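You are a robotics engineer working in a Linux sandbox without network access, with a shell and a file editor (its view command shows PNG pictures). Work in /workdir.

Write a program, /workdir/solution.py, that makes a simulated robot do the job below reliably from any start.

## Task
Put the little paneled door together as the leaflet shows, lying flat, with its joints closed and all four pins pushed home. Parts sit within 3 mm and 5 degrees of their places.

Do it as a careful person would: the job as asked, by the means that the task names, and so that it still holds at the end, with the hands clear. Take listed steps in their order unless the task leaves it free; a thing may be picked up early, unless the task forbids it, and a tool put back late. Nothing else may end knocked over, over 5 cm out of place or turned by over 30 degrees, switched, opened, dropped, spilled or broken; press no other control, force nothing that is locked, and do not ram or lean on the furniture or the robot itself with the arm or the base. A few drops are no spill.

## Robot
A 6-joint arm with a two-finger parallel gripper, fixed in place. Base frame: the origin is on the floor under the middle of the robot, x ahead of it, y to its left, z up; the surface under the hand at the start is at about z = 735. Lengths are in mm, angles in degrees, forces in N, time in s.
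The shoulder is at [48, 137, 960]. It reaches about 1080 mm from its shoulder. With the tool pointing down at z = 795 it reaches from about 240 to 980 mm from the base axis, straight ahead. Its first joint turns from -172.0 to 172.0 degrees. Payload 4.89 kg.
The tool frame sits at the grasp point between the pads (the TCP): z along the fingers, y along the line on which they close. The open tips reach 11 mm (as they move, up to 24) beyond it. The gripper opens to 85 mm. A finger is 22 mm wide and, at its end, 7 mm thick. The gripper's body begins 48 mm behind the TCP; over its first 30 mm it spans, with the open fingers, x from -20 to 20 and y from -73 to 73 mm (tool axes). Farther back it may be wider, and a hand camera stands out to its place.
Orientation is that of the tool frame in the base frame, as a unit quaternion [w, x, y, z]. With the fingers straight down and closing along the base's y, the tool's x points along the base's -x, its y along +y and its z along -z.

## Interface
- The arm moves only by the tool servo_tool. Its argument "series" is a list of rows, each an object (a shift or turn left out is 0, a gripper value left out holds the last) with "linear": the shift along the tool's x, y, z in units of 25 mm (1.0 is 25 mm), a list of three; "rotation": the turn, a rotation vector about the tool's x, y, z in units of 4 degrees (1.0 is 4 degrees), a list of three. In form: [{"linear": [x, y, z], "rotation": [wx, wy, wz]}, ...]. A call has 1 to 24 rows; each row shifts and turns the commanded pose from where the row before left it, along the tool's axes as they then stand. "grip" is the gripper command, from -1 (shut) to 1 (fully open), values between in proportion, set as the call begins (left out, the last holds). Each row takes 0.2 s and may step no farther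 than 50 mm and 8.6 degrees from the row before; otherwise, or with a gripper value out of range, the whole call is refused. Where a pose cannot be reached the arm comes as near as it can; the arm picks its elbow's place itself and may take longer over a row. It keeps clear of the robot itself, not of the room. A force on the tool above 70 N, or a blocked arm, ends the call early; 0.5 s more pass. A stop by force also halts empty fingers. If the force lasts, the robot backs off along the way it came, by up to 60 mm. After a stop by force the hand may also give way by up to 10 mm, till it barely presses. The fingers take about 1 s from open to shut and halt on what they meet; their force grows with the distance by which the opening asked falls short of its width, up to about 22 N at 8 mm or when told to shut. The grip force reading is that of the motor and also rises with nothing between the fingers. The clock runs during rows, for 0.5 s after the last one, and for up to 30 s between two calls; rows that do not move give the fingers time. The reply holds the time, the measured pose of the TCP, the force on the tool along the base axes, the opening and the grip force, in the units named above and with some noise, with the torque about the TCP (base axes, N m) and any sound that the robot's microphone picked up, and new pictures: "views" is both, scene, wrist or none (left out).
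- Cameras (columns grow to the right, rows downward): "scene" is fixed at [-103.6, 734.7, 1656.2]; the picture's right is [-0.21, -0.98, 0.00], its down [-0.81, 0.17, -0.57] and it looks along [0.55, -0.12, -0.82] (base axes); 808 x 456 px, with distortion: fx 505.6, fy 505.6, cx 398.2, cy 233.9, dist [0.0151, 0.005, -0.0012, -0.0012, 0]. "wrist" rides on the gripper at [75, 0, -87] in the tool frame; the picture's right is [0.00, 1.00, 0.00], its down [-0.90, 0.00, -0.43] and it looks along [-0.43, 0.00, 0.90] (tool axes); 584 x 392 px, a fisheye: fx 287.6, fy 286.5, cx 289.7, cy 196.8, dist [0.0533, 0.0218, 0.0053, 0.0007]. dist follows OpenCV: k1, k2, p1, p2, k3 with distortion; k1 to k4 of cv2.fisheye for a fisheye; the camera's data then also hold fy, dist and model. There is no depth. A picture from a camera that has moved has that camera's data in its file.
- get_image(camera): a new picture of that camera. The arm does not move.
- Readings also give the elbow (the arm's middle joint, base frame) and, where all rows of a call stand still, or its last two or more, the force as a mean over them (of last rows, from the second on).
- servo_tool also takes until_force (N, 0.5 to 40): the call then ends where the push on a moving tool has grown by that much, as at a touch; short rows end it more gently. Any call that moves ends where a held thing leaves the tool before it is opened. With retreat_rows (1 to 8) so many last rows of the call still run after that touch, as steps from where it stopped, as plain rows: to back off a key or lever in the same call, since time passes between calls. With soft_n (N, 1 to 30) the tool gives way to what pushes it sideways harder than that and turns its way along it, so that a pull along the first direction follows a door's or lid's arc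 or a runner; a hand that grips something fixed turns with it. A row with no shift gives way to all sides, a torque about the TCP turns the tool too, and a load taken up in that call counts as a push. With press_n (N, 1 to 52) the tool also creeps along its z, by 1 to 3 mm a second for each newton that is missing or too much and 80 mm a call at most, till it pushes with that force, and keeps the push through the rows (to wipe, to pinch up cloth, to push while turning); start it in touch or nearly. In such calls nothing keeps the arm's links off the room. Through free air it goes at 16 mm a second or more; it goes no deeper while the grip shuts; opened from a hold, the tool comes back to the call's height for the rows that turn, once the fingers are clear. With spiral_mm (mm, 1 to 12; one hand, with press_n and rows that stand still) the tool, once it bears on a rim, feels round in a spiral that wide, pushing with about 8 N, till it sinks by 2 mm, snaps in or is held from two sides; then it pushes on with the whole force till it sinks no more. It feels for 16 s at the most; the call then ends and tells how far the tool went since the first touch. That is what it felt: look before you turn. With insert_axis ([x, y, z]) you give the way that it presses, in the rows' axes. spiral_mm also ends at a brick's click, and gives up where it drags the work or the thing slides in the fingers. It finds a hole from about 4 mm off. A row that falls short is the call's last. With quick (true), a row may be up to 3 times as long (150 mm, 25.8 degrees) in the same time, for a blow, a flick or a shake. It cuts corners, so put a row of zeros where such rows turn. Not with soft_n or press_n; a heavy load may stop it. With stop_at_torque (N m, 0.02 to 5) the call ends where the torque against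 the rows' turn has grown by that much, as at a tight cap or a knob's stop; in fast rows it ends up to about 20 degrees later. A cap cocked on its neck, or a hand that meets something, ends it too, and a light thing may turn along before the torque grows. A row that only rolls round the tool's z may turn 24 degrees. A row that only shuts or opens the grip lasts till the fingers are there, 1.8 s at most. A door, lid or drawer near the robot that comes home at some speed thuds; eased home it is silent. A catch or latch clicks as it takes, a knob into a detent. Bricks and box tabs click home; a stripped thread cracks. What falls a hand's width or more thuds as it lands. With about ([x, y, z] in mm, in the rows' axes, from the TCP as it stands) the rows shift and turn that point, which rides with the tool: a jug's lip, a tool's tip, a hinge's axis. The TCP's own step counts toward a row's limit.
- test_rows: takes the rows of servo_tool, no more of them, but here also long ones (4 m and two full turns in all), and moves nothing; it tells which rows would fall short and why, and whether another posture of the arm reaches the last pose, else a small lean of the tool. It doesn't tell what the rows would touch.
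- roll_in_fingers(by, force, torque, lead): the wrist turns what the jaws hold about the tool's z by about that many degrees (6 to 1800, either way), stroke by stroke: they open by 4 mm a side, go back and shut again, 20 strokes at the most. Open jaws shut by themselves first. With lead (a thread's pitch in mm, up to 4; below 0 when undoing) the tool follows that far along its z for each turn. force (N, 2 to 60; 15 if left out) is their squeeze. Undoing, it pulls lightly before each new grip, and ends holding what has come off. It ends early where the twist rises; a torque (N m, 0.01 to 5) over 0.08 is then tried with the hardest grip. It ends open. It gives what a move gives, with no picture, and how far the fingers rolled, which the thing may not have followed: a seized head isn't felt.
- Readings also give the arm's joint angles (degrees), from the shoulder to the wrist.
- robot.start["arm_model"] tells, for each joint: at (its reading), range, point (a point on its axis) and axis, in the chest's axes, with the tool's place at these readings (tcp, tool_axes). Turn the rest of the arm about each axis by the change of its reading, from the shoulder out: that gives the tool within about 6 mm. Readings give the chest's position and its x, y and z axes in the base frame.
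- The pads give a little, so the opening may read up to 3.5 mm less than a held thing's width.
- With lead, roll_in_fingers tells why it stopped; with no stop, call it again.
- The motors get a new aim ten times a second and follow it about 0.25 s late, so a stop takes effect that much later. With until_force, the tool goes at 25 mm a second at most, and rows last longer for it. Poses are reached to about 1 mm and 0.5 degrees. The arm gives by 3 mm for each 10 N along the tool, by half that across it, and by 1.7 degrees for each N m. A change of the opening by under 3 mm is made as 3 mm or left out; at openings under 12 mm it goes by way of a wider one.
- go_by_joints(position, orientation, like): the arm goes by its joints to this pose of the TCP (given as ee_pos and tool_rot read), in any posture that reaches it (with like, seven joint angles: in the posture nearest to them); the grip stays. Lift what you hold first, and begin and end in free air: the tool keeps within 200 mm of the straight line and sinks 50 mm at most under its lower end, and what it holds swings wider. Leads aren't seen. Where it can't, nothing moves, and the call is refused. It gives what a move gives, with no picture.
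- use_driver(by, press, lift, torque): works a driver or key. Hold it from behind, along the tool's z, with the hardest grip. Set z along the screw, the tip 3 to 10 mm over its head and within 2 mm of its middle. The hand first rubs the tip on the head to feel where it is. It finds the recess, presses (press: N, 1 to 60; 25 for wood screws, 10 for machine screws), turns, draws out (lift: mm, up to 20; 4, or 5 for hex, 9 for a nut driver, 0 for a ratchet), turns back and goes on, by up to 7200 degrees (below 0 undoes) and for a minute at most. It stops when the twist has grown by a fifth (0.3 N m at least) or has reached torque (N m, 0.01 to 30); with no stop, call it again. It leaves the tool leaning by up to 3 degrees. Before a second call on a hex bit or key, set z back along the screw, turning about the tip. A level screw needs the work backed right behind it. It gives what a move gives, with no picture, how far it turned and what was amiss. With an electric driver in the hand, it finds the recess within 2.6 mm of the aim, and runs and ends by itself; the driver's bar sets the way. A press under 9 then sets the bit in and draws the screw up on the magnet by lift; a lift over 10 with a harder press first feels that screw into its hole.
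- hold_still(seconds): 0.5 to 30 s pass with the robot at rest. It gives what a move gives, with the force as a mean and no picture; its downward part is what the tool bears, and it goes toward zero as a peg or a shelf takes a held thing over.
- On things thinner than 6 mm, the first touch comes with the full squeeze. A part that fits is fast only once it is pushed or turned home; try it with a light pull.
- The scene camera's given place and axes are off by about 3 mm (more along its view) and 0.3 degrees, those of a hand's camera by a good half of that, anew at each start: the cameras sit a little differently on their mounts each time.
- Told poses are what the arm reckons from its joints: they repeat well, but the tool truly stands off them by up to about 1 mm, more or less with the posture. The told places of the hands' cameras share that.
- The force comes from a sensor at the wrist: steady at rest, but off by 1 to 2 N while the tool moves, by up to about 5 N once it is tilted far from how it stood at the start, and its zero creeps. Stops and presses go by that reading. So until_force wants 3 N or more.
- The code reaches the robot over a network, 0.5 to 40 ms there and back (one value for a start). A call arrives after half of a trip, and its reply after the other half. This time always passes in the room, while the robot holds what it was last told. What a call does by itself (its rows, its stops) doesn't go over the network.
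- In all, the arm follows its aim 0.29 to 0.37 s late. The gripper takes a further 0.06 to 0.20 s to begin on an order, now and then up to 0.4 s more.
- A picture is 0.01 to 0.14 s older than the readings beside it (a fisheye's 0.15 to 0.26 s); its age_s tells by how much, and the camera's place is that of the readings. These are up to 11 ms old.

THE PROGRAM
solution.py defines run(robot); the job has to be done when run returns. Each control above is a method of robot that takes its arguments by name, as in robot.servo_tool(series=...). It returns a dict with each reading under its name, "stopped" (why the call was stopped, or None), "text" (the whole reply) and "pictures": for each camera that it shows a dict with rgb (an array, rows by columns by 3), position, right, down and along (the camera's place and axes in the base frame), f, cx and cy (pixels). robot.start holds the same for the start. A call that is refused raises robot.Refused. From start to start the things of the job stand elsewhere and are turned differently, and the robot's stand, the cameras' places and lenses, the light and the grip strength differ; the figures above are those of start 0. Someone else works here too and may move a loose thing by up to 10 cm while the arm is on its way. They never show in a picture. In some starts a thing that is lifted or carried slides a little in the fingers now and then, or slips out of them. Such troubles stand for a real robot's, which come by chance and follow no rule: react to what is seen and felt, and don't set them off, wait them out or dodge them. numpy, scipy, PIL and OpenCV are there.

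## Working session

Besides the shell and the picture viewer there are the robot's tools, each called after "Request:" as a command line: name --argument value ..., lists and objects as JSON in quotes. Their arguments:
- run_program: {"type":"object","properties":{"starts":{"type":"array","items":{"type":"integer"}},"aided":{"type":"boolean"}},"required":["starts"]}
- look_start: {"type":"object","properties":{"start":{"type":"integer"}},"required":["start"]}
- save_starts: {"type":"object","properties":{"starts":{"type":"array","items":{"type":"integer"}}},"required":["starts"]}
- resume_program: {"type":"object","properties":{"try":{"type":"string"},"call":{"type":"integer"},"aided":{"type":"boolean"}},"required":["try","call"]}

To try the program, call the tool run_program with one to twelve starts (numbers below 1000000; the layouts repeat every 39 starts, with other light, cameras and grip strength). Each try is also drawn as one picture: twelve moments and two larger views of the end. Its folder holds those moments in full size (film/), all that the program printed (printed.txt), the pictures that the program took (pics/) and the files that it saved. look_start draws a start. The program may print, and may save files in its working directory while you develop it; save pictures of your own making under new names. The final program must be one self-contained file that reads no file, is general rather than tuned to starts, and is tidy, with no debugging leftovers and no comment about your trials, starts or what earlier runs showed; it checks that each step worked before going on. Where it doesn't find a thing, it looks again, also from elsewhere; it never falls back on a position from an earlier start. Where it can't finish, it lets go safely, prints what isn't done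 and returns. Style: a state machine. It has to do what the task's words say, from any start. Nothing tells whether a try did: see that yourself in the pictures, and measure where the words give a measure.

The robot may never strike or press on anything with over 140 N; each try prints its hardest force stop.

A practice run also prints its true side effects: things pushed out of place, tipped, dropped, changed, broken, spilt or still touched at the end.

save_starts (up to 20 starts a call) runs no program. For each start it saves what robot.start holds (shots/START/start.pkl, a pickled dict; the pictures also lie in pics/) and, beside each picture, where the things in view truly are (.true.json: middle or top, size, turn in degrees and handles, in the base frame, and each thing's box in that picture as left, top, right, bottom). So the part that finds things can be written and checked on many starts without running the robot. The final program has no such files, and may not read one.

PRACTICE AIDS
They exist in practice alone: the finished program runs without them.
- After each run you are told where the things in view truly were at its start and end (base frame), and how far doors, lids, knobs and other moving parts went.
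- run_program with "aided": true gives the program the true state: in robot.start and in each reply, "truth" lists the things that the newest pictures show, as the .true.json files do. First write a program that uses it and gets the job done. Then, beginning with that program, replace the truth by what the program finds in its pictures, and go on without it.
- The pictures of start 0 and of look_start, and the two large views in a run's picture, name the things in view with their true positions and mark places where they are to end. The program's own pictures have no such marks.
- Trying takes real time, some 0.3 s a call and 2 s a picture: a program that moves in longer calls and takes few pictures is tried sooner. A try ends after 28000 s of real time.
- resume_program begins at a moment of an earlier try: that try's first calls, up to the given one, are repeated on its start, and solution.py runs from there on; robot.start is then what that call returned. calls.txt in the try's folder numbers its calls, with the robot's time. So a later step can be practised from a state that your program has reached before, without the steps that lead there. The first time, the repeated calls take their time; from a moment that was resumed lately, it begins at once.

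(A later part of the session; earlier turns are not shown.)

```bash
cd /workdir; cat src/80_job.py
```

```text
# ----------------------------------------------------------------------------------------------
# The job
# ----------------------------------------------------------------------------------------------

# The camera's x, y and z over the door's home, and the hand's turn and lean.
SURVEY = [(0, -170, 380, 0, -15), (-240, -150, 300, 25, -10), (-200, -120, 280, -80, -20), (0, -60, 210, 0, -10),
          (0, -260, 250, 0, -10), (200, -120, 280, 80, -20), (240, -150, 300, -25, -10)]
WIDER_SURVEY = [(-330, -260, 240, 40, 0), (-330, -60, 260, 0, 25), (-60, -110, 330, 70, 10), (-90, -30, 300, -90, -10),
                (90, -30, 300, 90, -10), (310, 0, 280, 0, 10), (300, -270, 240, -40, 0)]


class State(enum.Enum):
    LOCATE = "finding the work place"
    SURVEY = "finding the parts"
    RECOVER = "laying a fallen part flat"
    HINGE_STILE = "laying the hinge stile against the batten"
    RAILS = "fitting the three rails"
    HINGE_PINS = "pinning the hinge side"
    PANELS = "sliding in the two panels"
    KNOB_STILE = "fitting the knob stile"
    KNOB_PINS = "pinning the knob side"
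    INSPECT = "checking the door"
    DONE = "done"


class Job:
    """The state machine.  Each handler does one action, or finds its step done, and names the next state."""

    PATIENCE, MAX_ACTIONS = 10, 400

    def __init__(self, robot):
        self.robot = robot
        self.worker = Worker(robot)
        self.arm, self.bench, self.planner = self.worker.arm, self.worker.bench, self.worker.planner
        self.inspected = False
        self.handlers = {
            State.LOCATE: self.locate,
            State.SURVEY: self.survey,
            State.RECOVER: self.recover,
            State.HINGE_STILE: lambda: self.fit_parts([HINGE_SLOT], State.RAILS),
            State.RAILS: lambda: self.fit_parts(RAIL_SLOTS, State.HINGE_PINS),
            State.HINGE_PINS: lambda: self.fit_pins(HINGE_STILE, State.PANELS),
            State.PANELS: lambda: self.fit_parts(PANEL_SLOTS, State.KNOB_STILE),
            State.KNOB_STILE: lambda: self.fit_parts([KNOB_SLOT], State.KNOB_PINS),
            State.KNOB_PINS: lambda: self.fit_pins(KNOB_STILE, State.INSPECT),
            State.INSPECT: self.inspect,
        }

    def run(self):
        """Runs until the door is done, or until PATIENCE setbacks have come with no progress between them."""
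        state, setbacks, least_left = State.LOCATE, 0, np.inf
        for _ in range(self.MAX_ACTIONS):
            try:
                state = self.handlers[state]()
            except Exception as trouble:  # whatever went wrong, the hand must come clear
                print(f"While {state.value}: {trouble}.")
                with contextlib.suppress(self.robot.Refused):
                    self.worker.come_clear()
                self.inspected, setbacks = False, setbacks + 1
                if setbacks == self.PATIENCE:
                    break
                state = State.SURVEY if self.bench.home else State.LOCATE
            if len(self.undone()) < least_left:
                setbacks, least_left = 0, len(self.undone())
            if state is State.DONE:
                print("The door is put together.")
                return
        print("Not done:", ", ".join(self.undone()))

    def undone(self):
        parts = [slot.kind.name for slot in [HINGE_SLOT] + SLOTS if not self.bench.part_in(slot)]
        return parts + ["pin"] * (STOCK[PIN] - sum(pin.slot is not None for pin in self.bench.all(PIN)))

    def camera_at(self, frame, x, y, z, turn, lean):
        """The hand that has its camera there, or as near to there as the arm reaches."""
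        place, base = frame([x, y, z]), self.arm.kinematics.base
        outward = unit((place - base) * [1, 1, 0])
        hands = [Hand(place, frame.yaw + 90 + turn + twist, lean).placing(CAMERA_PLACE, place + shift * outward)
                 for twist in (0, 30, -30) for shift in sorted(range(-300, 301, 10), key=abs)]
        return next((hand for hand in hands if self.arm.kinematics.reaches(hand) and (
            self.bench.leaflet is None or min(self.planner.gaps([hand], FULL_OPENING).values()) > 10)), None)

    def locate(self):
        """Finds the job's green mat with the scene camera, and the batten on it from high above."""
        bench, base = self.bench, self.arm.kinematics.base
        scene = View(self.robot.get_image(camera="scene")["pictures"]["scene"])
        room = Chart(flat(0, 0, BENCH_HEIGHT), (-1200, 1400), (-1300, 1300), 10.0)
        green = cv2.GaussianBlur(room.layers([scene], ["mat"], 0.0)["mat"], (0, 0), 15)
        middle = room.points[green > 0.6 * green.max()].mean(0)
        frame = flat(*middle, self.arm.kinematics.bearing(middle) - 90)
        bench.chart, views = Chart(frame, (-450, 450), (-400, 400), 2.0), []
        for x, y in ((0, -40), (-140, 20), (140, 20), (0, -200), (0, 140)):
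            hand = self.camera_at(frame, x, y, 410, 0, -15)
            if hand:
                self.worker.go(hand, opening=FULL_OPENING)
                views.append(self.worker.view())
                bench.search(views, LIKELY, [HINGE_STILE, BATTEN])
            if bench.all(BATTEN):
                bench.adopt(base)
                bench.leaflet = Thing(LEAFLET, bench.home * flat(0, 60))
                return State.SURVEY
        raise Setback("the batten is not to be seen")

    def survey(self):
        """Finds every part, from further places if need be, and settles what is in doubt."""
        bench, views = self.bench, []
        for places, least in ((SURVEY, LIKELY), (WIDER_SURVEY, UNLIKELY)):
            for hand in filter(None, (self.camera_at(bench.home, *place) for place in places)):
                self.worker.travel(hand)
                views.append(self.worker.view())
            if bench.mount is None:
                self.measure_camera(views)
            bench.update(views)
            bench.forget(*bench.doubtful())
            bench.search(views, PLAIN)
            for kind in STOCK:
                self.find(kind, views, least)
            bench.map_room(views)
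            if bench.fallen():
                return State.RECOVER
            if not bench.missing() and not bench.doubtful():
                break
        if set(bench.missing()) - {PIN}:
            raise Setback(f"the {bench.missing()[0].name} is not to be seen")
        for rail in bench.all(END_RAIL):
            self.examine_groove(rail)
        return State.HINGE_STILE

    def measure_camera(self, views):
        """Measures how the camera sits on the hand from the flat parts, which all the pictures share."""
        bench = self.bench
        bench.search(views, LIKELY)
        bench.mount = calibrate(bench.things, views)
        bench.adopt(self.arm.kinematics.base)
        bench.find_leaflet(views)
        bench.things = bench.all(BATTEN)
        self.arm.centre_on_pads(np.clip(np.median([pad_offset(view) for view in views]), -1.5, 1.5))

    def find(self, kind, views, least):
        """Follows up the guesses at missing things of a kind; all but a plainly upright pin get a close look."""
        bench = self.bench
        for score, thing in bench.guesses(kind, views, least) if kind in bench.missing() else ():
            if score > PLAIN and thing.pose.tilt < 15 and thing.freedom in (STANDING, SOCKETED):
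                bench.admit(score, thing)
            elif bench.has_room_for(thing):
                with contextlib.suppress(NoVantage):
                    self.worker.examine(thing)

    def recover(self):
        """Takes a part that has come to rest on other things, or on its edge, one action further."""
        if not self.bench.fallen():
            return State.SURVEY
        part = max(self.bench.fallen(), key=lambda thing: thing.middle[2])
        self.park(part, [thing for thing in self.bench.besides(part) if thing.distance(part.bulk).min() < 4])
        return State.RECOVER

    def examine_groove(self, rail):
        """Looks at an end rail from the side until it is clear which side has the groove."""
        for side in (1, -1, 1):
            if rail.groove_evidence > 0.9 or rail.slot:
                return
            outward = side * rail.pose.axes[:, 1]
            self.worker.look(self.planner.vantage(rail.middle + 21 * outward,
                                                  lambda eye: 200 * (eye @ outward) / (eye @ eye)), rail)

    def fit_parts(self, slots, following):
        """Takes the flat parts of one of the leaflet's steps one action further."""
        bench = self.bench
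        choices = [(slot, part, bench.in_lane(slot, part), slot.lined_up(bench.frame_of(slot), part))
                   for slot in slots if not bench.part_in(slot) for part in bench.all(slot.kind) if part.slot is None]
        choices = [choice for choice in choices if choice[3] or not bench.joined(choice[1])]
        if not choices:
            return following
        slot, part, in_way, lined_up = min(choices, key=lambda choice: (
            not choice[3], len(choice[2]), norm(bench.home.local(choice[1].pose.p) - choice[0].pose.p)))
        if in_way:
            self.park(in_way[0])
        elif lined_up:
            self.advance(part, slot)
        else:
            self.bring(part, [Target(pose) for pose in slot.poses(bench.frame_of(slot), slot.run_up)])
        return State.HINGE_STILE

    def advance(self, part, slot):
        """Moves a part that lies before its slot further in: in the fingers where they have room."""
        frame, grasp = self.bench.frame_of(slot), None
        if slot.error(frame, part)[1] > slot.push_length + 6:
            grasp = self.planner.transfer(part, [Target(slot.nearest(frame, part, slot.push_length))])
        if grasp is None:
            self.push_home(part, slot)
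        elif grasp.blockers:
            self.park(grasp.blockers[0], (part,))
        else:
            self.worker.slide(grasp, slot)

    def push_home(self, part, slot):
        """Pushes a part the rest of the way into its slot with the fingertips."""
        bench, frame = self.bench, self.bench.frame_of(slot)
        short, way = slot.error(frame, part)[1], frame.axes[:, 1]
        opening = min(FULL_OPENING, 2 * slot.half_width - 40)
        hand, in_way = self.planner.shove(part, way, short, opening)
        if not hand:
            raise Setback(f"the {part.kind.name} cannot be reached to push it in")
        if in_way:
            return self.park(in_way[0], (part,))
        self.worker.push(part, hand, way, short + (0.3 if part.kind is PANEL else bench.overtravel()), opening)
        frame = bench.frame_of(slot)
        if slot.error(frame, part)[1] > short - 1 and part.slot is None:
            if not slot.seats(frame, part, slack=1.5):
                raise Setback(f"the {part.kind.name} does not go further in")
            part.slot = slot

    def fit_pins(self, kind, following):
        """Takes the pins of one stile one action further."""
        bench = self.bench
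        for index, rail_slot in enumerate(PINNED_SLOTS):
            hole = Target.hole(bench.one(kind), index)
            pin = bench.pin_in(hole.socket)
            if pin is None and not bench.loose_pins():
                raise Setback("a pin is not to be seen")
            if pin is None:
                self.bring(min(bench.loose_pins(), key=lambda pin: norm(pin.pose.p - hole.pose.p)), [hole])
                return State.HINGE_STILE
            if pin.slot is None:
                self.worker.press(pin)
                if pin.slot is None:
                    joint = KNOB_SLOT if kind is KNOB_STILE else rail_slot
                    self.push_home(bench.part_in(joint), joint)
                    raise Setback("a pin does not go home")
                return State.HINGE_STILE
        return following

    def bring(self, thing, targets, fixed=(), parking=False):
        """Moves a thing to one of the targets, or does the first thing that this calls for."""
        grasp = self.planner.transfer(thing, targets, fixed)
        if grasp is None and thing.kind is not PIN and not self.planner.grasps(thing, fixed):
            self.rake(thing, fixed)
        elif grasp is None and not parking:
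            self.park(thing, fixed)
        elif grasp is None:
            raise Setback(f"there is no way to move the {thing.kind.name}")
        elif grasp.blockers:
            self.park(grasp.blockers[0], (thing, *fixed))
        elif grasp.target.socket:
            self.worker.plug(grasp)
        else:
            self.worker.carry(grasp, parking)

    def park(self, thing, fixed=()):
        """Gets a thing out of the way; a pin that cannot be stood up from where it is gets a better place to lie."""
        targets = self.planner.parking(thing)
        if thing.kind is PIN and not self.planner.transfer(thing, targets, fixed):
            targets = self.planner.layings(thing)
        self.bring(thing, targets, fixed, parking=True)

    def rake(self, thing, fixed):
        """Draws a flat part that lies beyond the reach of a grasp nearer with the fingertips."""
        inward = unit((self.arm.kinematics.base - thing.pose.p) * [1, 1, 0])
        ways = [sign * thing.pose.axes[:, axis] for axis in (0, 1) for sign in (1, -1)]
        for way, distance in itertools.product(sorted(ways, key=lambda way: -way @ inward)[:2], (70, 45, 20)):
            swept = np.vstack([thing.bulk + along * way for along in np.linspace(8, distance + 8, 8)])
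            in_way = [other for other in self.bench.obstacles(thing) if other.distance(swept).min() < 2]
            hand, beside = self.planner.shove(thing, way, distance, 36)
            in_way += beside
            if hand and set(self.bench.loose()).difference(fixed).issuperset(in_way):
                return self.park(in_way[0], (thing, *fixed)) if in_way else self.worker.push(thing, hand, way, distance, 36)
        raise Setback(f"the {thing.kind.name} is out of reach")

    def inspect(self):
        """Looks the finished door over from above, which also leaves the hand clear of it."""
        if self.inspected:
            return State.DONE
        for place in ((0, -90, 250, 0, -10), (0, -200, 300, 0, -10)):
            self.worker.look(self.camera_at(self.bench.home, *place))
        self.inspected = True
        return State.HINGE_STILE


def run(robot):
    Job(robot).run()
```

```bash
cd /workdir; cat src/50_bench.py
```

```text
# ----------------------------------------------------------------------------------------------
# What is known of the bench
# ----------------------------------------------------------------------------------------------

BENCH_HEIGHT = 735.0
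CLUTTER_HEIGHT = 48.0
UNLIKELY, LIKELY, CERTAIN, PLAIN = 0.35, 0.6, 0.75, 0.86
BADGE_WEIGHTS = {"brass": 1.5, "walnut": 0.5}


class Chart:
    """A grid on the bench, onto which the layers of several pictures are laid."""

    def __init__(self, frame, x, y, pitch):
        self.frame, self.pitch = frame, pitch
        self.corner = np.array([x[0], y[0]], float)
        ticks = [np.arange(low, high, pitch) for low, high in (x, y)]
        self.points = frame(np.stack(np.meshgrid(*ticks, [0.0], indexing="ij"), -1)[:, :, 0])

    def cells(self, points):
        """Points as (column, row) of the grid, the way View.read takes them."""
        return ((self.frame.local(points)[..., :2] - self.corner) / self.pitch)[..., ::-1]

    def layers(self, views, names, height, hiding=(), unseen=0.0):
        """The layers at that height; steep and near sights count most, those of hiding things not at all.

        Spots that no picture shows get the value unseen.
        """
        points = self.points + height * UP
        sums, weights = np.full((len(names), *points.shape[:2]), 1e-3 * unseen), 1e-3
        for view in views:
            clear = view.clear.copy()
            for thing in hiding:
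                for solid in thing.kind.bodies:
                    view.paint(clear, thing.pose(solid.points), 0.0, rim=2)
            pixels, sight = view.project(points), view.frame.p - points
            weight = view.read(clear, pixels) * (sight[..., 2] / norm(sight)) ** 2 * 300 / norm(sight)
            sums += [weight * view.read(view.layers[name], pixels) for name in names]
            weights = weights + weight
        return dict(zip(names, (sums / weights).astype(np.float32)))

    def distances(self, free):
        """How far each cell is from the nearest one that is not free."""
        return np.minimum(cv2.distanceTransform(free, cv2.DIST_L2, 5), 500) * self.pitch

    def peaks(self, score, least, apart, count):
        """The cells of the highest scores, best first."""
        score = score.copy()
        for _ in range(count):
            row, column = np.unravel_index(np.argmax(score), score.shape)
            if score[row, column] < least:
                return
            cv2.circle(score, (int(column), int(row)), int(apart / self.pitch), -1.0, -1)
            yield row, column

    def matches(self, kind, layers, count=6):
        """The level poses at which a kind's shape fits the layers best."""
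        span = np.ceil((norm(kind.size[:2]) + 9) / self.pitch) * self.pitch
        ticks = np.arange(-span, span + 0.1, self.pitch)
        grid = np.stack(np.meshgrid(ticks, ticks, [THICKNESS / 2], indexing="ij"), -1)[:, :, 0]
        main = kind.marks[0][0]
        badges = [mark for mark in kind.marks if mark[0] in BADGE_WEIGHTS]
        yaws = np.arange(0, kind.symmetry if badges else min(kind.symmetry, 180), 4.0)
        best, best_yaw = np.full(self.points.shape[:2], -1.0, np.float32), 0.0
        for yaw in yaws:
            distance = Thing(kind, flat(0, 0, 0, yaw)).distance(grid)
            inside, outside = distance < -1, (distance > 3) & (distance < 9)
            score = cv2.filter2D(layers[main], -1, inside / inside.sum() - outside / outside.sum())
            for name, points in badges:
                kernel = np.zeros(inside.shape)
                cells = np.rint((points @ about_z(yaw).T + span)[:, :2] / self.pitch).astype(int)
                np.add.at(kernel, tuple(cells.T), 1 / len(cells))
                score += BADGE_WEIGHTS[name] * (cv2.filter2D(layers[name], -1, kernel) - 0.6)
            best, best_yaw = np.maximum(best, score), np.where(score > best, yaw, best_yaw)
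        return [Pose(self.points[cell], about_z(self.frame.yaw + best_yaw[cell]))
                for cell in self.peaks(best, 0.2, 16, count)]


def fitted(thing, views, others, spans=(7, 4, 2.5, 2.5), doubt=5.0):
    """Refines a guessed thing; gives its likeness and the thing."""
    refine(thing, views, others, spans, doubt)
    return likeness(thing, views, others) or 0.0, thing


def credible(score, thing):
    """Whether a close look has borne a thing out; a dark pin in a shadow shows less of its outline."""
    return (score or 0.0) >= (LIKELY if thing.kind is PIN else CERTAIN)


def best_of(scored):
    return max(scored, key=lambda pair: pair[0], default=(0.0, None))


def ranked(scored, least):
    return sorted((pair for pair in scored if pair[0] >= least), key=lambda pair: -pair[0])


def pin_pose(head, yaw, tilt):
    """A pin from the middle of its head, which is tilted from the upright towards yaw."""
    return Pose(head, rotation(tilt * about_z(yaw)[:, 1])) * flat(0, 0, -PIN_HEAD)


class Bench:
    """The things on the bench, kept up to date from the pictures.

    home is the door's frame when its hinge stile lies against the batten.
    """

    def __init__(self):
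        self.things = []
        self.mount = self.home = self.chart = self.leaflet = self.room = self.clutter = None

    def all(self, *kinds):
        return [thing for thing in self.things if thing.kind in kinds]

    def one(self, kind):
        return self.all(kind)[0]

    def besides(self, *things):
        return [thing for thing in self.things if thing not in things]

    def obstacles(self, *ignoring):
        return self.besides(*ignoring) + [self.leaflet] * (self.leaflet is not None)

    def loose(self):
        return [thing for thing in self.things if thing.kind not in (BATTEN, HOLDER) and not self.joined(thing)]

    def joined(self, thing):
        """Whether a thing is in the door, or partly in."""
        if thing.kind is PIN:
            return thing.socket is not None and thing.socket[0].kind is not HOLDER
        if thing.kind is HINGE_STILE:
            return thing.slot is not None or any(map(self.part_in, SLOTS))
        door = self.frame_of(KNOB_SLOT)
        return any(slot.lined_up(door, thing) and slot.error(door, thing)[1] < slot.run_up - 16 for slot in SLOTS)

    def loose_pins(self):
        return [pin for pin in self.all(PIN) if not self.joined(pin)]

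    def riders(self, thing):
        """The loose pins that rest on top of a flat part."""
        return [pin for pin in self.loose_pins() if thing.kind is not PIN
                and pin.bulk[:, 2].min() > BENCH_HEIGHT + 10 and thing.distance(pin.bulk).min() < 3]

    def fallen(self):
        """The flat parts that do not lie flat on the bench."""
        return [thing for thing in self.things if thing.freedom is PERCHED or thing.upended]

    def doubtful(self):
        """What the last pictures hardly bore out; flat things are excused while a missing one may lie on them."""
        excused = any(kind is not PIN for kind in self.missing())
        return [thing for thing in self.besides(*self.all(BATTEN))
                if not thing.slot and (thing.likeness or 0) < PLAIN and (thing.kind is PIN or not excused)]

    def forget(self, *things):
        """Drops things from what is known, together with those that they hold; gives all of them."""
        gone = list(things)
        if any(thing.kind is HINGE_STILE for thing in gone):
            gone += [thing for thing in self.besides(*gone) if thing.slot]
        gone += [thing for thing in self.besides(*gone) if thing.socket and thing.socket[0] in gone]
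        self.things = self.besides(*gone)
        return gone

    def missing(self):
        return [kind for kind, count in STOCK.items() for _ in range(count - len(self.all(kind, UPENDED.get(kind))))]

    def frame_of(self, slot):
        """The frame that a slot is given in."""
        return next((stile.pose for stile in self.all(HINGE_STILE) if slot is not HINGE_SLOT), self.home)

    def part_in(self, slot):
        return next((thing for thing in self.things if thing.slot is slot), None)

    def pin_in(self, socket):
        return next((thing for thing in self.things if thing.socket == socket), None)

    def in_lane(self, slot, part):
        """The things, other than the door and the part, that are in the way into a slot."""
        frame = self.frame_of(slot)
        return [thing for thing in self.besides(part, *self.all(BATTEN)) if not self.joined(thing)
                and slot.lane.distance(frame.local(thing.bulk)).min() < (5 if thing.kind is PIN else 0)]

    def overtravel(self):
        """How far beyond its place a part is pushed, so that the batten is sure to stop the door."""
        return 3.5 + np.clip(-self.home.local(self.one(HINGE_STILE).pose.p)[1], 0.0, 30.0)

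    def floor(self, point):
        """The height of the flat thing under a point, or of the bench; a narrow gap does not count."""
        eye, feet = np.array([*point[:2], BENCH_HEIGHT + 500]), ring(*point[:2], BENCH_HEIGHT, 3, 6)
        hits = [thing.entry(eye, feet, thing.kind.solids).min() for thing in self.besides(*self.all(PIN))]
        return BENCH_HEIGHT + 500 * (1 - min([1.0] + hits))

    def clutter_gap(self, points, radii):
        if self.clutter is None:
            return np.inf
        cells = np.clip(self.chart.cells(points), 0, np.subtract(self.clutter.shape[::-1], 1))
        return (np.maximum(View.read(self.clutter, cells) - 1, points[:, 2] - BENCH_HEIGHT - CLUTTER_HEIGHT) - radii).min()

    def adopt(self, base):
        """Sets the work place by the batten, whose front faces the robot's base."""
        pose = self.one(BATTEN).pose
        self.home = pose * flat(0, 0, 0, 0 if pose.local(base)[1] < 0 else 180) * BATTEN_PLACE.inverse()
        self.one(BATTEN).pose = self.home * BATTEN_PLACE
        self.chart = Chart(self.home, (-450, 450), (-390, 230), 2.0)

    def update(self, views):
        """Fits the known things to new pictures; drops and returns those that are no longer there."""
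        gone = []
        for thing in sorted(self.besides(*self.all(BATTEN)), key=lambda thing: list(STOCK).index(thing.kind.part)):
            if thing.socket:
                self.seat(thing, thing.socket)
            if thing.slot in INNER_SLOTS and self.closed():
                thing.pose = thing.slot.poses(self.frame_of(thing.slot))[0]
            elif not self.follow(thing, views):
                gone.append(thing)
        gone = self.forget(*gone)
        self.note_slots()
        return gone

    def follow(self, thing, views):
        """Fits one thing anew where the pictures show it well; False if they show that it is gone."""
        others, before = self.besides(thing), thing.pose
        views = [view for view in views if view.looks_down_on(thing.middle)]
        thing.likeness = likeness(thing, views, others)
        if thing.likeness is None:
            return True
        score = fitted(thing, views, others, doubt=0.5 if thing.slot else 1.5)[0]
        if score >= max(LIKELY, thing.likeness - 0.1):
            thing.likeness = score
            if thing.kind is END_RAIL and thing.slot is None:
                self.orient(thing, views)
            if thing.freedom is LEANING:
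                self.support(thing)
        else:
            thing.pose = before
        return max(score, thing.likeness) >= UNLIKELY

    def note_slots(self):
        """Marks the flat parts that sit in their places, and unmarks those that have left them."""
        if self.home is None or not self.all(HINGE_STILE):
            return
        for slot in [HINGE_SLOT, KNOB_SLOT] + INNER_SLOTS:
            frame, part, slack = self.frame_of(slot), self.part_in(slot), 3.0 * self.locked(slot)
            if part and not slot.seats(frame, part, slack + 1.5):
                part.slot = None
            for thing in self.all(slot.kind):
                if thing.slot is None and slot.seats(frame, thing, slack):
                    thing.slot = slot

    def closed(self):
        """Whether the knob stile is on, or very nearly so."""
        return any(KNOB_SLOT.seats(self.frame_of(KNOB_SLOT), stile, slack=8.0) for stile in self.all(KNOB_STILE))

    def locked(self, slot):
        """Whether a pin or the knob stile holds the part in a slot, so that it cannot be a little way out."""
        pinned = [PINNED_SLOTS[pin.socket[1]] for pin in self.all(PIN) if pin.slot and pin.socket[0].kind is HINGE_STILE]
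        return slot in pinned or (slot in INNER_SLOTS and self.closed())

    @staticmethod
    def seat(pin, socket):
        """Stands a pin in a hole, at the height that it has."""
        x, y, z = socket[0].mouth(socket[1])
        pin.pose, pin.socket, pin.freedom = flat(x, y, max(pin.pose.p[2], z - PIN_SHANK)), socket, SOCKETED

    def support(self, pin):
        """Works out whether a pin lies, or stands on its head, on its tip or in a hole."""
        (x, y, z), floor = pin.middle, self.floor(pin.middle)
        if pin.pose.tilt > 160:
            pin.pose, pin.freedom = Pose([x, y, floor + PIN_LENGTH], rotation([180, 0, 0])), STANDING
        elif pin.freedom is LEANING:
            for tilt, height in PIN_RESTS:
                if abs(pin.pose.tilt - tilt) < 5.5 and abs(z - floor - height) < 3:
                    pin.pose = pin_pose([x, y, floor + height], pin.stance.yaw, tilt)
        elif self.hole_under(pin):
            self.seat(pin, self.hole_under(pin))
        elif abs(pin.pose.p[2] - BENCH_HEIGHT) < 2.5:
            pin.pose, pin.freedom = flat(*pin.pose.p[:2], BENCH_HEIGHT), STANDING

    def hole_under(self, pin):
        """The socket that an upright pin is in or over, if any."""
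        for owner in self.all(HINGE_STILE, KNOB_STILE, HOLDER):
            for index in range(len(owner.kind.holes)):
                if norm((owner.mouth(index) - pin.pose.p)[:2]) < 5:
                    return owner, index
        return None

    def orient(self, rail, views):
        rail.groove_evidence += groove_evidence(rail, views, self.besides(rail))
        if rail.groove_evidence < 0:
            rail.pose, rail.groove_evidence = rail.pose * flat(0, 0, 0, 180), -rail.groove_evidence

    def search(self, views, least, kinds=tuple(STOCK)[:-1]):
        """Takes up the missing flat things that have that likeness, looking first at their places in the door."""
        for kind, guesses in itertools.product(kinds, (self.joined_parts, self.level_parts)):
            for score, thing in ranked(guesses(kind, views), least) if kind in self.missing() else ():
                self.admit(score, thing)
        for rail in self.all(END_RAIL):
            if rail.slot is None and rail.groove_evidence == 0:
                self.orient(rail, views)

    def has_room_for(self, thing):
        """Whether such a thing is still missing, and would be no deeper inside another one than a tenon is."""
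        return thing.kind.part in self.missing() and not any(
            other.distance(thing.middle) < (5 if other.kind is thing.kind else -4) or thing.distance(other.middle) < -4
            for other in self.obstacles())

    def admit(self, score, thing):
        if self.has_room_for(thing):
            self.things.append(thing)
            thing.likeness = score
            self.note_slots()

    def joined_parts(self, kind, views):
        if kind is HINGE_STILE:
            return [self.fit_level(kind, self.home, views)] if self.home else []
        places = [BATTEN_PLACE] * (kind is BATTEN) + [slot.pose for slot in SLOTS if slot.kind is kind]
        return [self.fit_level(kind, stile.pose * place, views) for stile in self.all(HINGE_STILE) for place in places]

    def shapes(self, kind, views, height, unseen):
        """The level poses at which the pictures show a kind's shape at that height, outside the known things."""
        hiding = self.obstacles(*self.all(BATTEN)) if kind is HINGE_STILE else self.obstacles()
        layers = self.chart.layers(views, list({name for name, _ in kind.marks}), height, hiding, unseen)
        turns = (0, 180) if kind.part is KNOB_STILE else (0,)
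        return [pose * flat(0, 0, 0, turn) for pose in self.chart.matches(kind, layers) for turn in turns]

    def level_parts(self, kind, views):
        return [self.fit_level(kind, pose, views) for pose in self.shapes(kind, views, min(kind.size[2], THICKNESS), 0.0)]

    def perched_parts(self, kind, views):
        """Guesses at a part that rests on other things, aslant or flat."""
        slants = [Pose([0, 0, 23], rotation(turn)) for turn in ([22, 0, 0], [-22, 0, 0], [0, 16, 0], [0, -16, 0])]
        rests = {33: slants + [flat(0, 0, 18)], 48: [flat(0, 0, 33), flat(0, 0, 41)]}
        return [self.fit_part(kind, pose * rest * flat(0, 0, -THICKNESS / 2), views)
                for height in rests for pose in self.shapes(kind, views, height, 0.5) for rest in rests[height]]

    def upended_parts(self, kind, views):
        """Guesses at a part that stands on its edge, or leans from there."""
        return [self.fit_part(UPENDED[kind], pose * Pose([0, 0, 22], rotation([roll, 0, 0])) * flat(0, 0, -20), views)
                for pose in (self.shapes(UPENDED[kind], views, 36, 0.5) if kind in UPENDED else ()) for roll in (0, 22, -22)]

    def fit_level(self, kind, pose, views):
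        """Fits a thing that lies flat; a part of the door is judged among those that seem to be joined to it."""
        score, part = fitted(Thing(kind, pose), views, self.things)
        fellows = self.fellows(part, views)
        return fitted(part, views, self.things + fellows) if fellows else (score, part)

    def fellows(self, part, views):
        """The other parts and pins whose faces show at their places in the door, if that part is at its own."""
        stiles = [part] if part.kind is HINGE_STILE else self.all(HINGE_STILE)
        places = [(slot, stile.pose) for stile in stiles for slot in [HINGE_SLOT] + SLOTS]
        others = [Thing(slot.kind, door * slot.pose) for slot, door in places if not slot.seats(door, part, slack=3.0)]
        if len(others) == len(places):
            return []
        others += [Thing(PIN, Pose(stile.mouth(index) - PIN_SHANK * UP)) for stile in others + [part]
                   if stile.kind in (HINGE_STILE, KNOB_STILE) for index in (0, 1)]
        return [other for other in others if mark_scores(other, views, [])[0][0] > LIKELY]

    def fit_part(self, kind, pose, views):
        """Fits a flat part freely, and lays it on the bench if that is where it comes out."""
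        score, part = fitted(Thing(kind, pose, PERCHED), views, self.things, (12, 9, 6, 4, 2.5, 2.5), 12.0)
        if part.pose.tilt < 3 and part.pose.p[2] < BENCH_HEIGHT + 3:
            return self.fit_level(kind, flat(*part.pose.p[:2], BENCH_HEIGHT, part.pose.yaw), views)
        return score * (part.bulk[:, 2].min() > BENCH_HEIGHT - 5), part

    def guesses(self, kind, views, least):
        """Things of a kind that the pictures seem to show and that are not yet known, as (likeness, thing), best first."""
        ways = (self.joined_parts, self.level_parts, self.perched_parts, self.upended_parts)
        found = self.pins(views) if kind is PIN else [guess for way in ways for guess in way(kind, views)]
        distinct = []
        for score, thing in ranked(found, least):
            if all(norm(thing.middle - other.middle) > 8 for _, other in distinct):
                distinct.append((score, thing))
        return distinct[:8]

    def pins(self, views):
        heights = (7.0, 17.0, 27.0, 37.0, 47.0)
        radius = norm(lattice(18, 18, (0, 0), self.chart.pitch)).reshape(19, 19)
        disc, around = radius < 6.5, (radius > 12) & (radius < 18)
        scores = [cv2.filter2D(self.chart.layers(views, ["walnut"], height, self.all(PIN))["walnut"], -1,
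                               disc / disc.sum() - around / around.sum()) for height in heights]
        level = np.argmax(scores, 0)
        knobs = [thing.middle[:2] for thing in self.all(KNOB_STILE)]
        guesses = []
        for cell in self.chart.peaks(np.max(scores, 0), 0.3, 12, 16):
            head = self.chart.points[cell] + heights[level[cell]] * UP
            if all(norm(head[:2] - knob) > 22 for knob in knobs):
                guesses.append(self.fit_pin(head, views))
        return guesses

    def fit_pin(self, head, views):
        """The best account of a pin whose head is seen near that point: upright, leaning, lying or on its head."""
        eyes = [view.frame.p - head for view in views if view.sample("walnut", head[None])[1][0]]
        sight = sum(eye / norm(eye) ** 3 for eye in eyes) + 1e-9 * UP

        def guess(z, yaw=0.0, tilt=0.0):
            return pin_pose(head + sight * (z - head[2]) / sight[2], yaw, tilt)

        def walnut(pose):
            samples = [view.sample("walnut", pose(lattice(0, 0, (2, 32), 3))) for view in views]
            return sum(values[seen].sum() for values, seen in samples)

        poses = [guess(z) for z in {BENCH_HEIGHT + PIN_HEAD, max(BENCH_HEIGHT + PIN_HEAD, head[2])}]
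        score, pin = best_of(fitted(Thing(PIN, pose, UPRIGHT), views, self.things) for pose in poses)
        lowest = BENCH_HEIGHT if self.hole_under(pin) else self.floor(pin.middle)
        options = [(score * (pin.pose.p[2] > lowest - 4), pin)]
        ways = itertools.product({BENCH_HEIGHT, self.floor(head)}, ((40, 23.0), (84, 7.0), (178, 7.0)))
        for floor, (tilt, height) in ways if options[0][0] < 0.9 else ():
            pose = max((guess(floor + height, yaw, tilt) for yaw in range(0, 360, 15)), key=walnut)
            score, pin = fitted(Thing(PIN, pose, LEANING), views, self.things, (6, 5, 4, 3, 2.5, 2.5))
            if pin.pose.tilt > 15:
                options.append((score - 0.08, pin))
        score, pin = best_of(options)
        self.support(pin)
        return score, pin

    def find_leaflet(self, views):
        """Finds the leaflet's bottom edge behind the batten, and then where the white ends on it."""
        def white(points):
            samples = [view.sample("white", points) for view in views]
            return sum((values - 0.4) * seen for values, seen in samples) / (0.5 + sum(seen for _, seen in samples))

        poses = [self.chart.frame * flat(0, y, 0, yaw) for y in range(50, 150, 3) for yaw in range(-10, 11)]
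        above, before = (white(np.array([pose(lattice(120, (y, y), (z, z), 8)) for pose in poses]))
                         for y, z in ((2, 5.5), (-4, 0)))
        pose = poses[np.argmax((above - before).mean(1))]
        strip = lattice(450, (3, 3), (8, 8), 4)
        middle = strip[np.argmax(np.convolve(white(pose(strip)), np.ones(105), "same"))]
        score, leaflet = fitted(Thing(LEAFLET, pose * flat(middle[0], 0)), views, self.things)
        if score >= LIKELY:
            self.leaflet = leaflet

    def map_room(self, views):
        """Charts how far each spot is from the edge of the job's mat and from other people's things."""
        layers = self.chart.layers(views, ["mat"], 0.0, self.things)
        square = np.ones((5, 5), np.uint8)
        green = cv2.morphologyEx((layers["mat"] > 0.5).astype(np.uint8), cv2.MORPH_OPEN, square)
        mat = cv2.fillConvexPoly(np.zeros_like(green), cv2.convexHull(cv2.findNonZero(green)), 1)
        foreign = self.chart.layers(views, ["foreign"], 12.0, self.obstacles())["foreign"] > 0.6
        foreign[:, :np.argmax(mat.mean(0) > 0.3) + 6] = False
        foreign = cv2.morphologyEx(foreign.astype(np.uint8), cv2.MORPH_OPEN, square)
        self.room, self.clutter = self.chart.distances(mat * (1 - foreign)), self.chart.distances(1 - foreign)
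```

```bash
cd /workdir; cat src/40_things.py
```

```text
# ----------------------------------------------------------------------------------------------
# The things on the bench
# ----------------------------------------------------------------------------------------------

THICKNESS = 22.0
HOLE_RADIUS = 4.0
PIN_SHANK, PIN_LENGTH = 20.0, 33.0
PIN_HEAD = (PIN_SHANK + PIN_LENGTH) / 2
PIN_RESTS = ((90.0, 7.0), (79.0, 8.1))  # the tilts at which a pin can lie, with the height of its head's middle
LEVEL, STANDING, SOCKETED, UPRIGHT = [0, 1, 5], [0, 1], [2], [0, 1, 2]
LEANING, PINCHED, PERCHED = [0, 1, 2, 3, 4], [0, 1, 2, 4], [0, 1, 2, 3, 4, 5]


class Thing:
    """A thing of some kind at a pose.

    freedom lists the steps of Pose.nudged that a fit may take.  slot is its place in the door,
    once it has been seen to sit there.  socket is the (thing, index) of the hole that a pin is in.
    """

    def __init__(self, kind, pose, freedom=LEVEL):
        self.kind, self.pose, self.freedom = kind, pose, freedom
        self.groove_evidence = 0.0
        self.slot = self.socket = None
        self.likeness = None

    def distance(self, points):
        local = self.pose.local(points)
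        return np.min([solid.distance(local) for solid in self.kind.bodies], 0)

    def entry(self, eye, points, solids=None):
        eye, points = self.pose.local(eye), self.pose.local(points)
        return np.min([solid.entry(eye, points) for solid in solids or self.kind.bodies], 0)

    def mouth(self, index):
        return self.pose(self.kind.holes[index])

    @property
    def stance(self):
        """A level frame at its middle that turns with it."""
        if self.kind is not PIN:
            return flat(*self.middle, self.pose.yaw)
        return flat(*self.middle, heading(self.pose.axes[:, 2]) if self.freedom is LEANING else 0.0)

    @property
    def upended(self):
        return self.kind is not self.kind.part

    @property
    def bulk(self):
        return self.pose(self.kind.bulk)

    @property
    def middle(self):
        return self.pose([0, 0, PIN_HEAD if self.kind is PIN else THICKNESS / 2])


class Kind:
    """The shape and look of a sort of thing.

    Its frame lies on the bench under its middle, with x along its length.  edge names the layer
    in which its outline shows.  marks are (layer, points) pairs that must all be seen on it; the
    first is its main face.  rims are (layer, points, ways) that run round dark spots on its top.
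    It is the same again when turned by symmetry.  part is the kind that it counts as.
    """

    def __init__(self, name, solids, edge, marks, holes=(), fittings=(), rims=(), symmetry=360, part=None):
        self.name, self.solids, self.edge, self.symmetry, self.part = name, solids, edge, symmetry, part or self
        self.bodies = list(solids) + list(fittings)
        self.holes = np.array(holes, float).reshape(-1, 3)
        self.marks, self.rims = list(marks), list(rims)
        for hole in self.holes:
            rim = ring(*hole, HOLE_RADIUS, 12)
            self.rims.append(("light", rim, unit(np.cross(UP, rim - hole))))
        if len(holes):
            self.marks.append(("dark", np.vstack([ring(*hole, 1.5, 4) for hole in self.holes])))
        corners = np.vstack([solid.points for solid in self.bodies])
        self.size = corners.max(0)
        inner = lattice(*self.size[:2], (0, self.size[2]), self.size[0] / 12 + 3)
        self.bulk = np.vstack([corners, inner[Thing(self, flat(0, 0)).distance(inner) < 0.1]])


def face(x, y, z, pitch=10):
    return lattice(x, y, (z, z), pitch)


def both_ends(points):
    return np.vstack([points, points * [-1, 1, 1]])


def hinge_leaf(x):
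    """The front and side edges of a brass hinge leaf."""
    edges = [((x - 14, x + 14), (3.8, 3.8), [1, 0, 0]), ((x + 16,) * 2, (6, 15), [0, 1, 0]), ((x - 16,) * 2, (6, 15), [0, -1, 0])]
    return [("blue", face(x, y, THICKNESS + 0.5, 3), np.array([way], float)) for x, y, way in edges]


def stile(name, mark, **features):
    """The groove of a stile is on its -y side."""
    return Kind(name, [Solid(box(110, 20, (0, THICKNESS)))], "warm",
                [("wood", both_ends(face((22, 78), (-15, -3), THICKNESS))), mark],
                holes=[(90, -5, THICKNESS), (-90, -5, THICKNESS)], **features)


def rail(name, drilled):
    """The one groove of a drilled rail is on its +y side."""
    tenon = np.vstack([box((45, 71), 13, (7.5, 14.5)), box((74, 74), 10, (9.5, 12.5))])
    marks = [("wood", face(38, 14, THICKNESS)), ("wood", both_ends(face((68, 68), 7, 14.5, 4)))]
    if not drilled:
        marks.append(("wood", both_ends(ring(60, 0, 14.5, 1.5, 4))))
    return Kind(name, [Solid(box(45, 20, (0, THICKNESS))), Solid(tenon), Solid(-tenon * [1, 1, -1])], "warm",
                marks, holes=[(60, 0, 14.5), (-60, 0, 14.5)] * drilled, symmetry=360 if drilled else 180)


def upended(part):
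    """A flat part that stands on its edge, with its back towards +y."""
    turn = Pose([0, THICKNESS / 2, 20], rotation([90, 0, 0]))
    solids, fittings = ([Solid(turn(solid.points)) for solid in group] for group in (part.solids, part.bodies[len(part.solids):]))
    lips = face(part.solids[0].points[:, 0].max() - 7, 7.5, 40, 15)
    knob = [("walnut", turn(ring(0, 0, 39, 3, 8)))] * len(fittings)
    return Kind(f"upended {part.name}", solids, "warm", [("wood", lips)] + knob, fittings=fittings,
                symmetry=360 if fittings else 180, part=part)


BATTEN = Kind("batten", [Solid(box(129, 12.7, (0, 14)))], "warm",
              [("wood", face(118, (3, 8), 14))], symmetry=180)
HINGE_STILE = stile("hinge stile", ("brass", both_ends(face((40, 60), (9, 15), 23, 5))),
                    rims=hinge_leaf(50) + hinge_leaf(-50))
KNOB_STILE = stile("knob stile", ("walnut", ring(0, 0, 43, 5, 8)),
                   fittings=[Solid(turned((THICKNESS, 11), (43, 11)))])
END_RAIL = rail("end rail", True)
MIDDLE_RAIL = rail("middle rail", False)
PANEL = Kind("panel", [Solid(box(49.8, 30, (8.8, 13.2))), Solid(box(43, 23, (0, THICKNESS)))], "light",
             [("pale", face(37, 17, THICKNESS))], symmetry=180)
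HOLDER = Kind("pin holder", [Solid(box(38, 38, (0, 30)))], "warm",
              [("any wood", np.vstack([face(32, 5, 30), face(5, 32, 30)]))],
              holes=box(22, 22, (30, 30))[::2], symmetry=90)
PIN = Kind("pin", [Solid(turned((PIN_SHANK, 7), (PIN_LENGTH - 1.3, 7), (PIN_LENGTH, 5.7))),
                   Solid(turned((0, 2.3), (3, 3.7), (PIN_SHANK, 3.7)))],
           "dim", [("walnut", np.vstack([ring(0, 0, PIN_HEAD, 4.5, 8), turned((PIN_HEAD, 0))[:1]]))])
LEAFLET = Kind("leaflet", [Solid(box(210, (0, 193), (0, 0)), box(210, (95, 98), (265, 265)))], "light",
               [("white", lattice(200, (1.5, 1.5), (4.5, 4.5), 15))])
UPENDED = {part: upended(part) for part in (END_RAIL, MIDDLE_RAIL, KNOB_STILE)}
STOCK = {HINGE_STILE: 1, BATTEN: 1, KNOB_STILE: 1, HOLDER: 1, END_RAIL: 2, MIDDLE_RAIL: 1, PANEL: 2, PIN: 4}


def first_hit(view, points, things):
    """Where the lines of sight through the points first meet one of the things (1 is at the point)."""
    eye, hits = view.frame.p, np.full(len(points), np.inf)
    ways = unit(points - eye)
    for thing in things:
        if len(points) and norm(np.cross(thing.middle - eye, ways)).min() < norm(thing.kind.size):
            hits = np.minimum(hits, thing.entry(eye, points))
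    return hits


def outline_fit(view, thing, others, span):
    """Compares a thing's outline and rims with a picture.

    Gives, for the outline points in view: the points, their offsets in pixels to the edges found,
    whether an edge was found, and View.gradient there.
    """
    kind, eye, found = thing.kind, view.frame.p, []
    distance = norm(thing.middle - eye)
    if view.frame.local(thing.middle)[2] < 0.35 * distance:
        return None
    pixel = distance / view.focal[0]
    curves = [(kind.edge, *view.outline(thing.pose(solid.points), max(3.5 * pixel, 2.0)), False) for solid in kind.solids]
    curves += [(layer, thing.pose(points), ways @ thing.pose.axes.T, True) for layer, points, ways in kind.rims]
    for layer, points, ways, is_rim in curves:
        reach = min(span, 0.8 * HOLE_RADIUS / pixel) if is_rim else span
        normals, offsets, strengths, seen = view.edges(layer, points, ways, max(reach, 2.0))
        gradient = view.gradient(points, normals)
        for gap in (1.5,) if is_rim else (1.5, 4.0):
            beside = points + gap * gradient / (gradient ** 2).sum(1)[:, None]
            in_front = 1 - 4.0 / distance
            seen &= first_hit(view, beside, others) > (in_front if is_rim or kind is PIN else 1e9)
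            seen &= thing.entry(eye, beside) > (in_front if is_rim else 1e9)
        found.append((points[seen], offsets[seen], strengths[seen] > 12, gradient[seen]))
    return [np.concatenate(column) for column in zip(*found)]


def motion_terms(points, gradient, frame):
    """The change of the offsets for each unit of a step of the frame that carries the points."""
    turning = np.radians(np.cross(points - frame.p, gradient))
    return np.hstack([gradient @ frame.axes, turning @ frame.axes])


def trust(offsets, found, span):
    return found / (1 + (offsets / max(0.6, 0.3 * span)) ** 2) ** 2


def refine(thing, views, others, spans, doubt):
    """Moves a thing until its outline lies on the edges in the pictures.

    doubt is how far, in mm, its ends may be from where they are thought to be.
    """
    free = thing.freedom
    stiffness = (np.repeat([1.0, np.radians(thing.kind.size.max())], 3)[free] / doubt) ** 2
    moved = np.zeros(6)
    for span in spans:
        normal, pull = np.diag(stiffness), -stiffness * moved[free]
        for view in views:
            fit = outline_fit(view, thing, others, span)
            if fit:
                points, offsets, found, gradient = fit
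                terms = motion_terms(points, gradient, thing.pose)[:, free]
                weighted = terms.T * trust(offsets, found, span)
                normal, pull = normal + weighted @ terms, pull + weighted @ offsets
        step = np.zeros(6)
        step[free] = np.linalg.solve(normal, pull)
        thing.pose, moved = thing.pose.nudged(step), moved + step


def mark_scores(thing, views, others):
    """For each of a thing's marks: the mean of its layer there, and how much of it is in view."""
    scores = []
    for layer, points in thing.kind.marks:
        points, total, count = thing.pose(points), 0.0, 0
        for view in views:
            values, seen = view.sample(layer, points)
            seen &= first_hit(view, points, others) > 0.995
            if thing.kind is not PIN:
                seen &= thing.entry(view.frame.p, points, thing.kind.solids) > 0.98
            total, count = total + values[seen].sum(), count + seen.sum()
        scores.append((total / max(count, 1), count / len(points)))
    return scores


def outline_score(thing, views, others):
    """The share of a thing's outline that lies on edges; a few stray points count for little."""
    close = [np.ones(10)]
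    for view in views:
        fit = outline_fit(view, thing, others, 2.5 + round(view.slack))
        if fit:
            _, offsets, found, gradient = fit
            close.append(found & (abs(offsets) < 0.9 + view.slack * norm(gradient)))
    return np.concatenate(close).mean()


def likeness(thing, views, others):
    """How well the pictures bear a thing out, from 0 to 1, or None if they show too little of it."""
    marks = mark_scores(thing, views, others)
    if marks[0][1] < 0.5:
        return None
    return min([outline_score(thing, views, others)] + [1.4 * value for value, share in marks if share > 0.3])


def calibrate(things, views, spans=(8, 6, 4, 2.5, 2.5)):
    """Fits the things and the wrist camera's place on its mount together; gives the mount's step.

    Each picture may also be off by a little of its own, as the arm is in each posture.
    """
    sizes = np.cumsum([0, 6] + [3] * len(views) + [len(thing.freedom) for thing in things])
    blocks = [np.arange(a, b) for a, b in zip(sizes, sizes[1:])]
    cameras = sizes[len(views) + 1]
    doubts = np.r_[2.0, 2.0, 2.0, 0.2, 0.2, 0.2, np.full(3 * len(views), 0.3), np.full(sizes[-1] - cameras, 5.0)]
    state = np.zeros(sizes[-1])
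    for span in spans:
        normal, pull = np.diag(doubts ** -2), -state / doubts ** 2
        for view, own in zip(views, blocks[1:]):
            view.frame = view.told.nudged(state[:6])
            view.frame.p += state[own]
            for thing, block in zip(things, blocks[1 + len(views):]):
                fit = outline_fit(view, thing, [other for other in things if other is not thing], span)
                if fit:
                    points, offsets, found, gradient = fit
                    terms = np.hstack([-motion_terms(points, gradient, view.frame), -gradient,
                                       motion_terms(points, gradient, thing.pose)[:, thing.freedom]])
                    weighted = terms.T * trust(offsets, found, span) * (1.0 if thing.kind.edge == "warm" else 0.1)
                    index = np.r_[blocks[0], own, block]
                    normal[np.ix_(index, index)] += weighted @ terms
                    pull[index] += weighted @ offsets
        change = np.linalg.solve(normal, pull)
        state[:cameras] += change[:cameras]
        for thing, block in zip(things, blocks[1 + len(views):]):
            step = np.zeros(6)
            step[thing.freedom] = change[block]
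            thing.pose = thing.pose.nudged(step)
    for view in views:
        view.correct(state[:6])
    return state[:6]


def groove_evidence(rail, views, others):
    """Above zero if an end rail shows the dark band of a groove on its +y side and none on the other."""
    evidence = 0.0
    for view, side in itertools.product(views, (1, -1)):
        lip, groove = (rail.pose(lattice(36, (20 * side,) * 2, (z, z), 3)) for z in (5.5, 12))
        (bright, seen), (dark, _) = view.sample("light", lip), view.sample("light", groove)
        seen &= (first_hit(view, lip, others) > 0.99) & (bright > 10)
        facing = rail.pose.local(view.frame.p) * [1, side, 1] - [0, 20, 0]
        if view.slack < 1 and facing[1] > 0 and seen.sum() > 8:
            pixels = norm(view.project(groove) - view.project(lip)).mean() * facing[1] / norm(facing[:2])
            darkening = 1 - dark[seen].mean() / bright[seen].mean()
            evidence += side * ramp(pixels, 1.5, 4.0) * np.clip(darkening / 0.08, -1, 1)
    return evidence


def pad_offset(view):
    """Where a picture shows the middle between the open pads, along the tool's y."""
    offsets = []
    for side in (1, -1):
        points = view.tool(lattice(8, (side * view.opening / 2,) * 2, (tip_reach(view.opening),) * 2, 2))
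        ways = np.tile(side * view.tool.axes[:, 0], (len(points), 1))
        normals, found, _, _ = view.edges("black", points, ways, 8)
        offsets.append(np.median(found / (view.gradient(points, normals) @ view.tool.axes[:, 1])))
    return np.mean(offsets)
```

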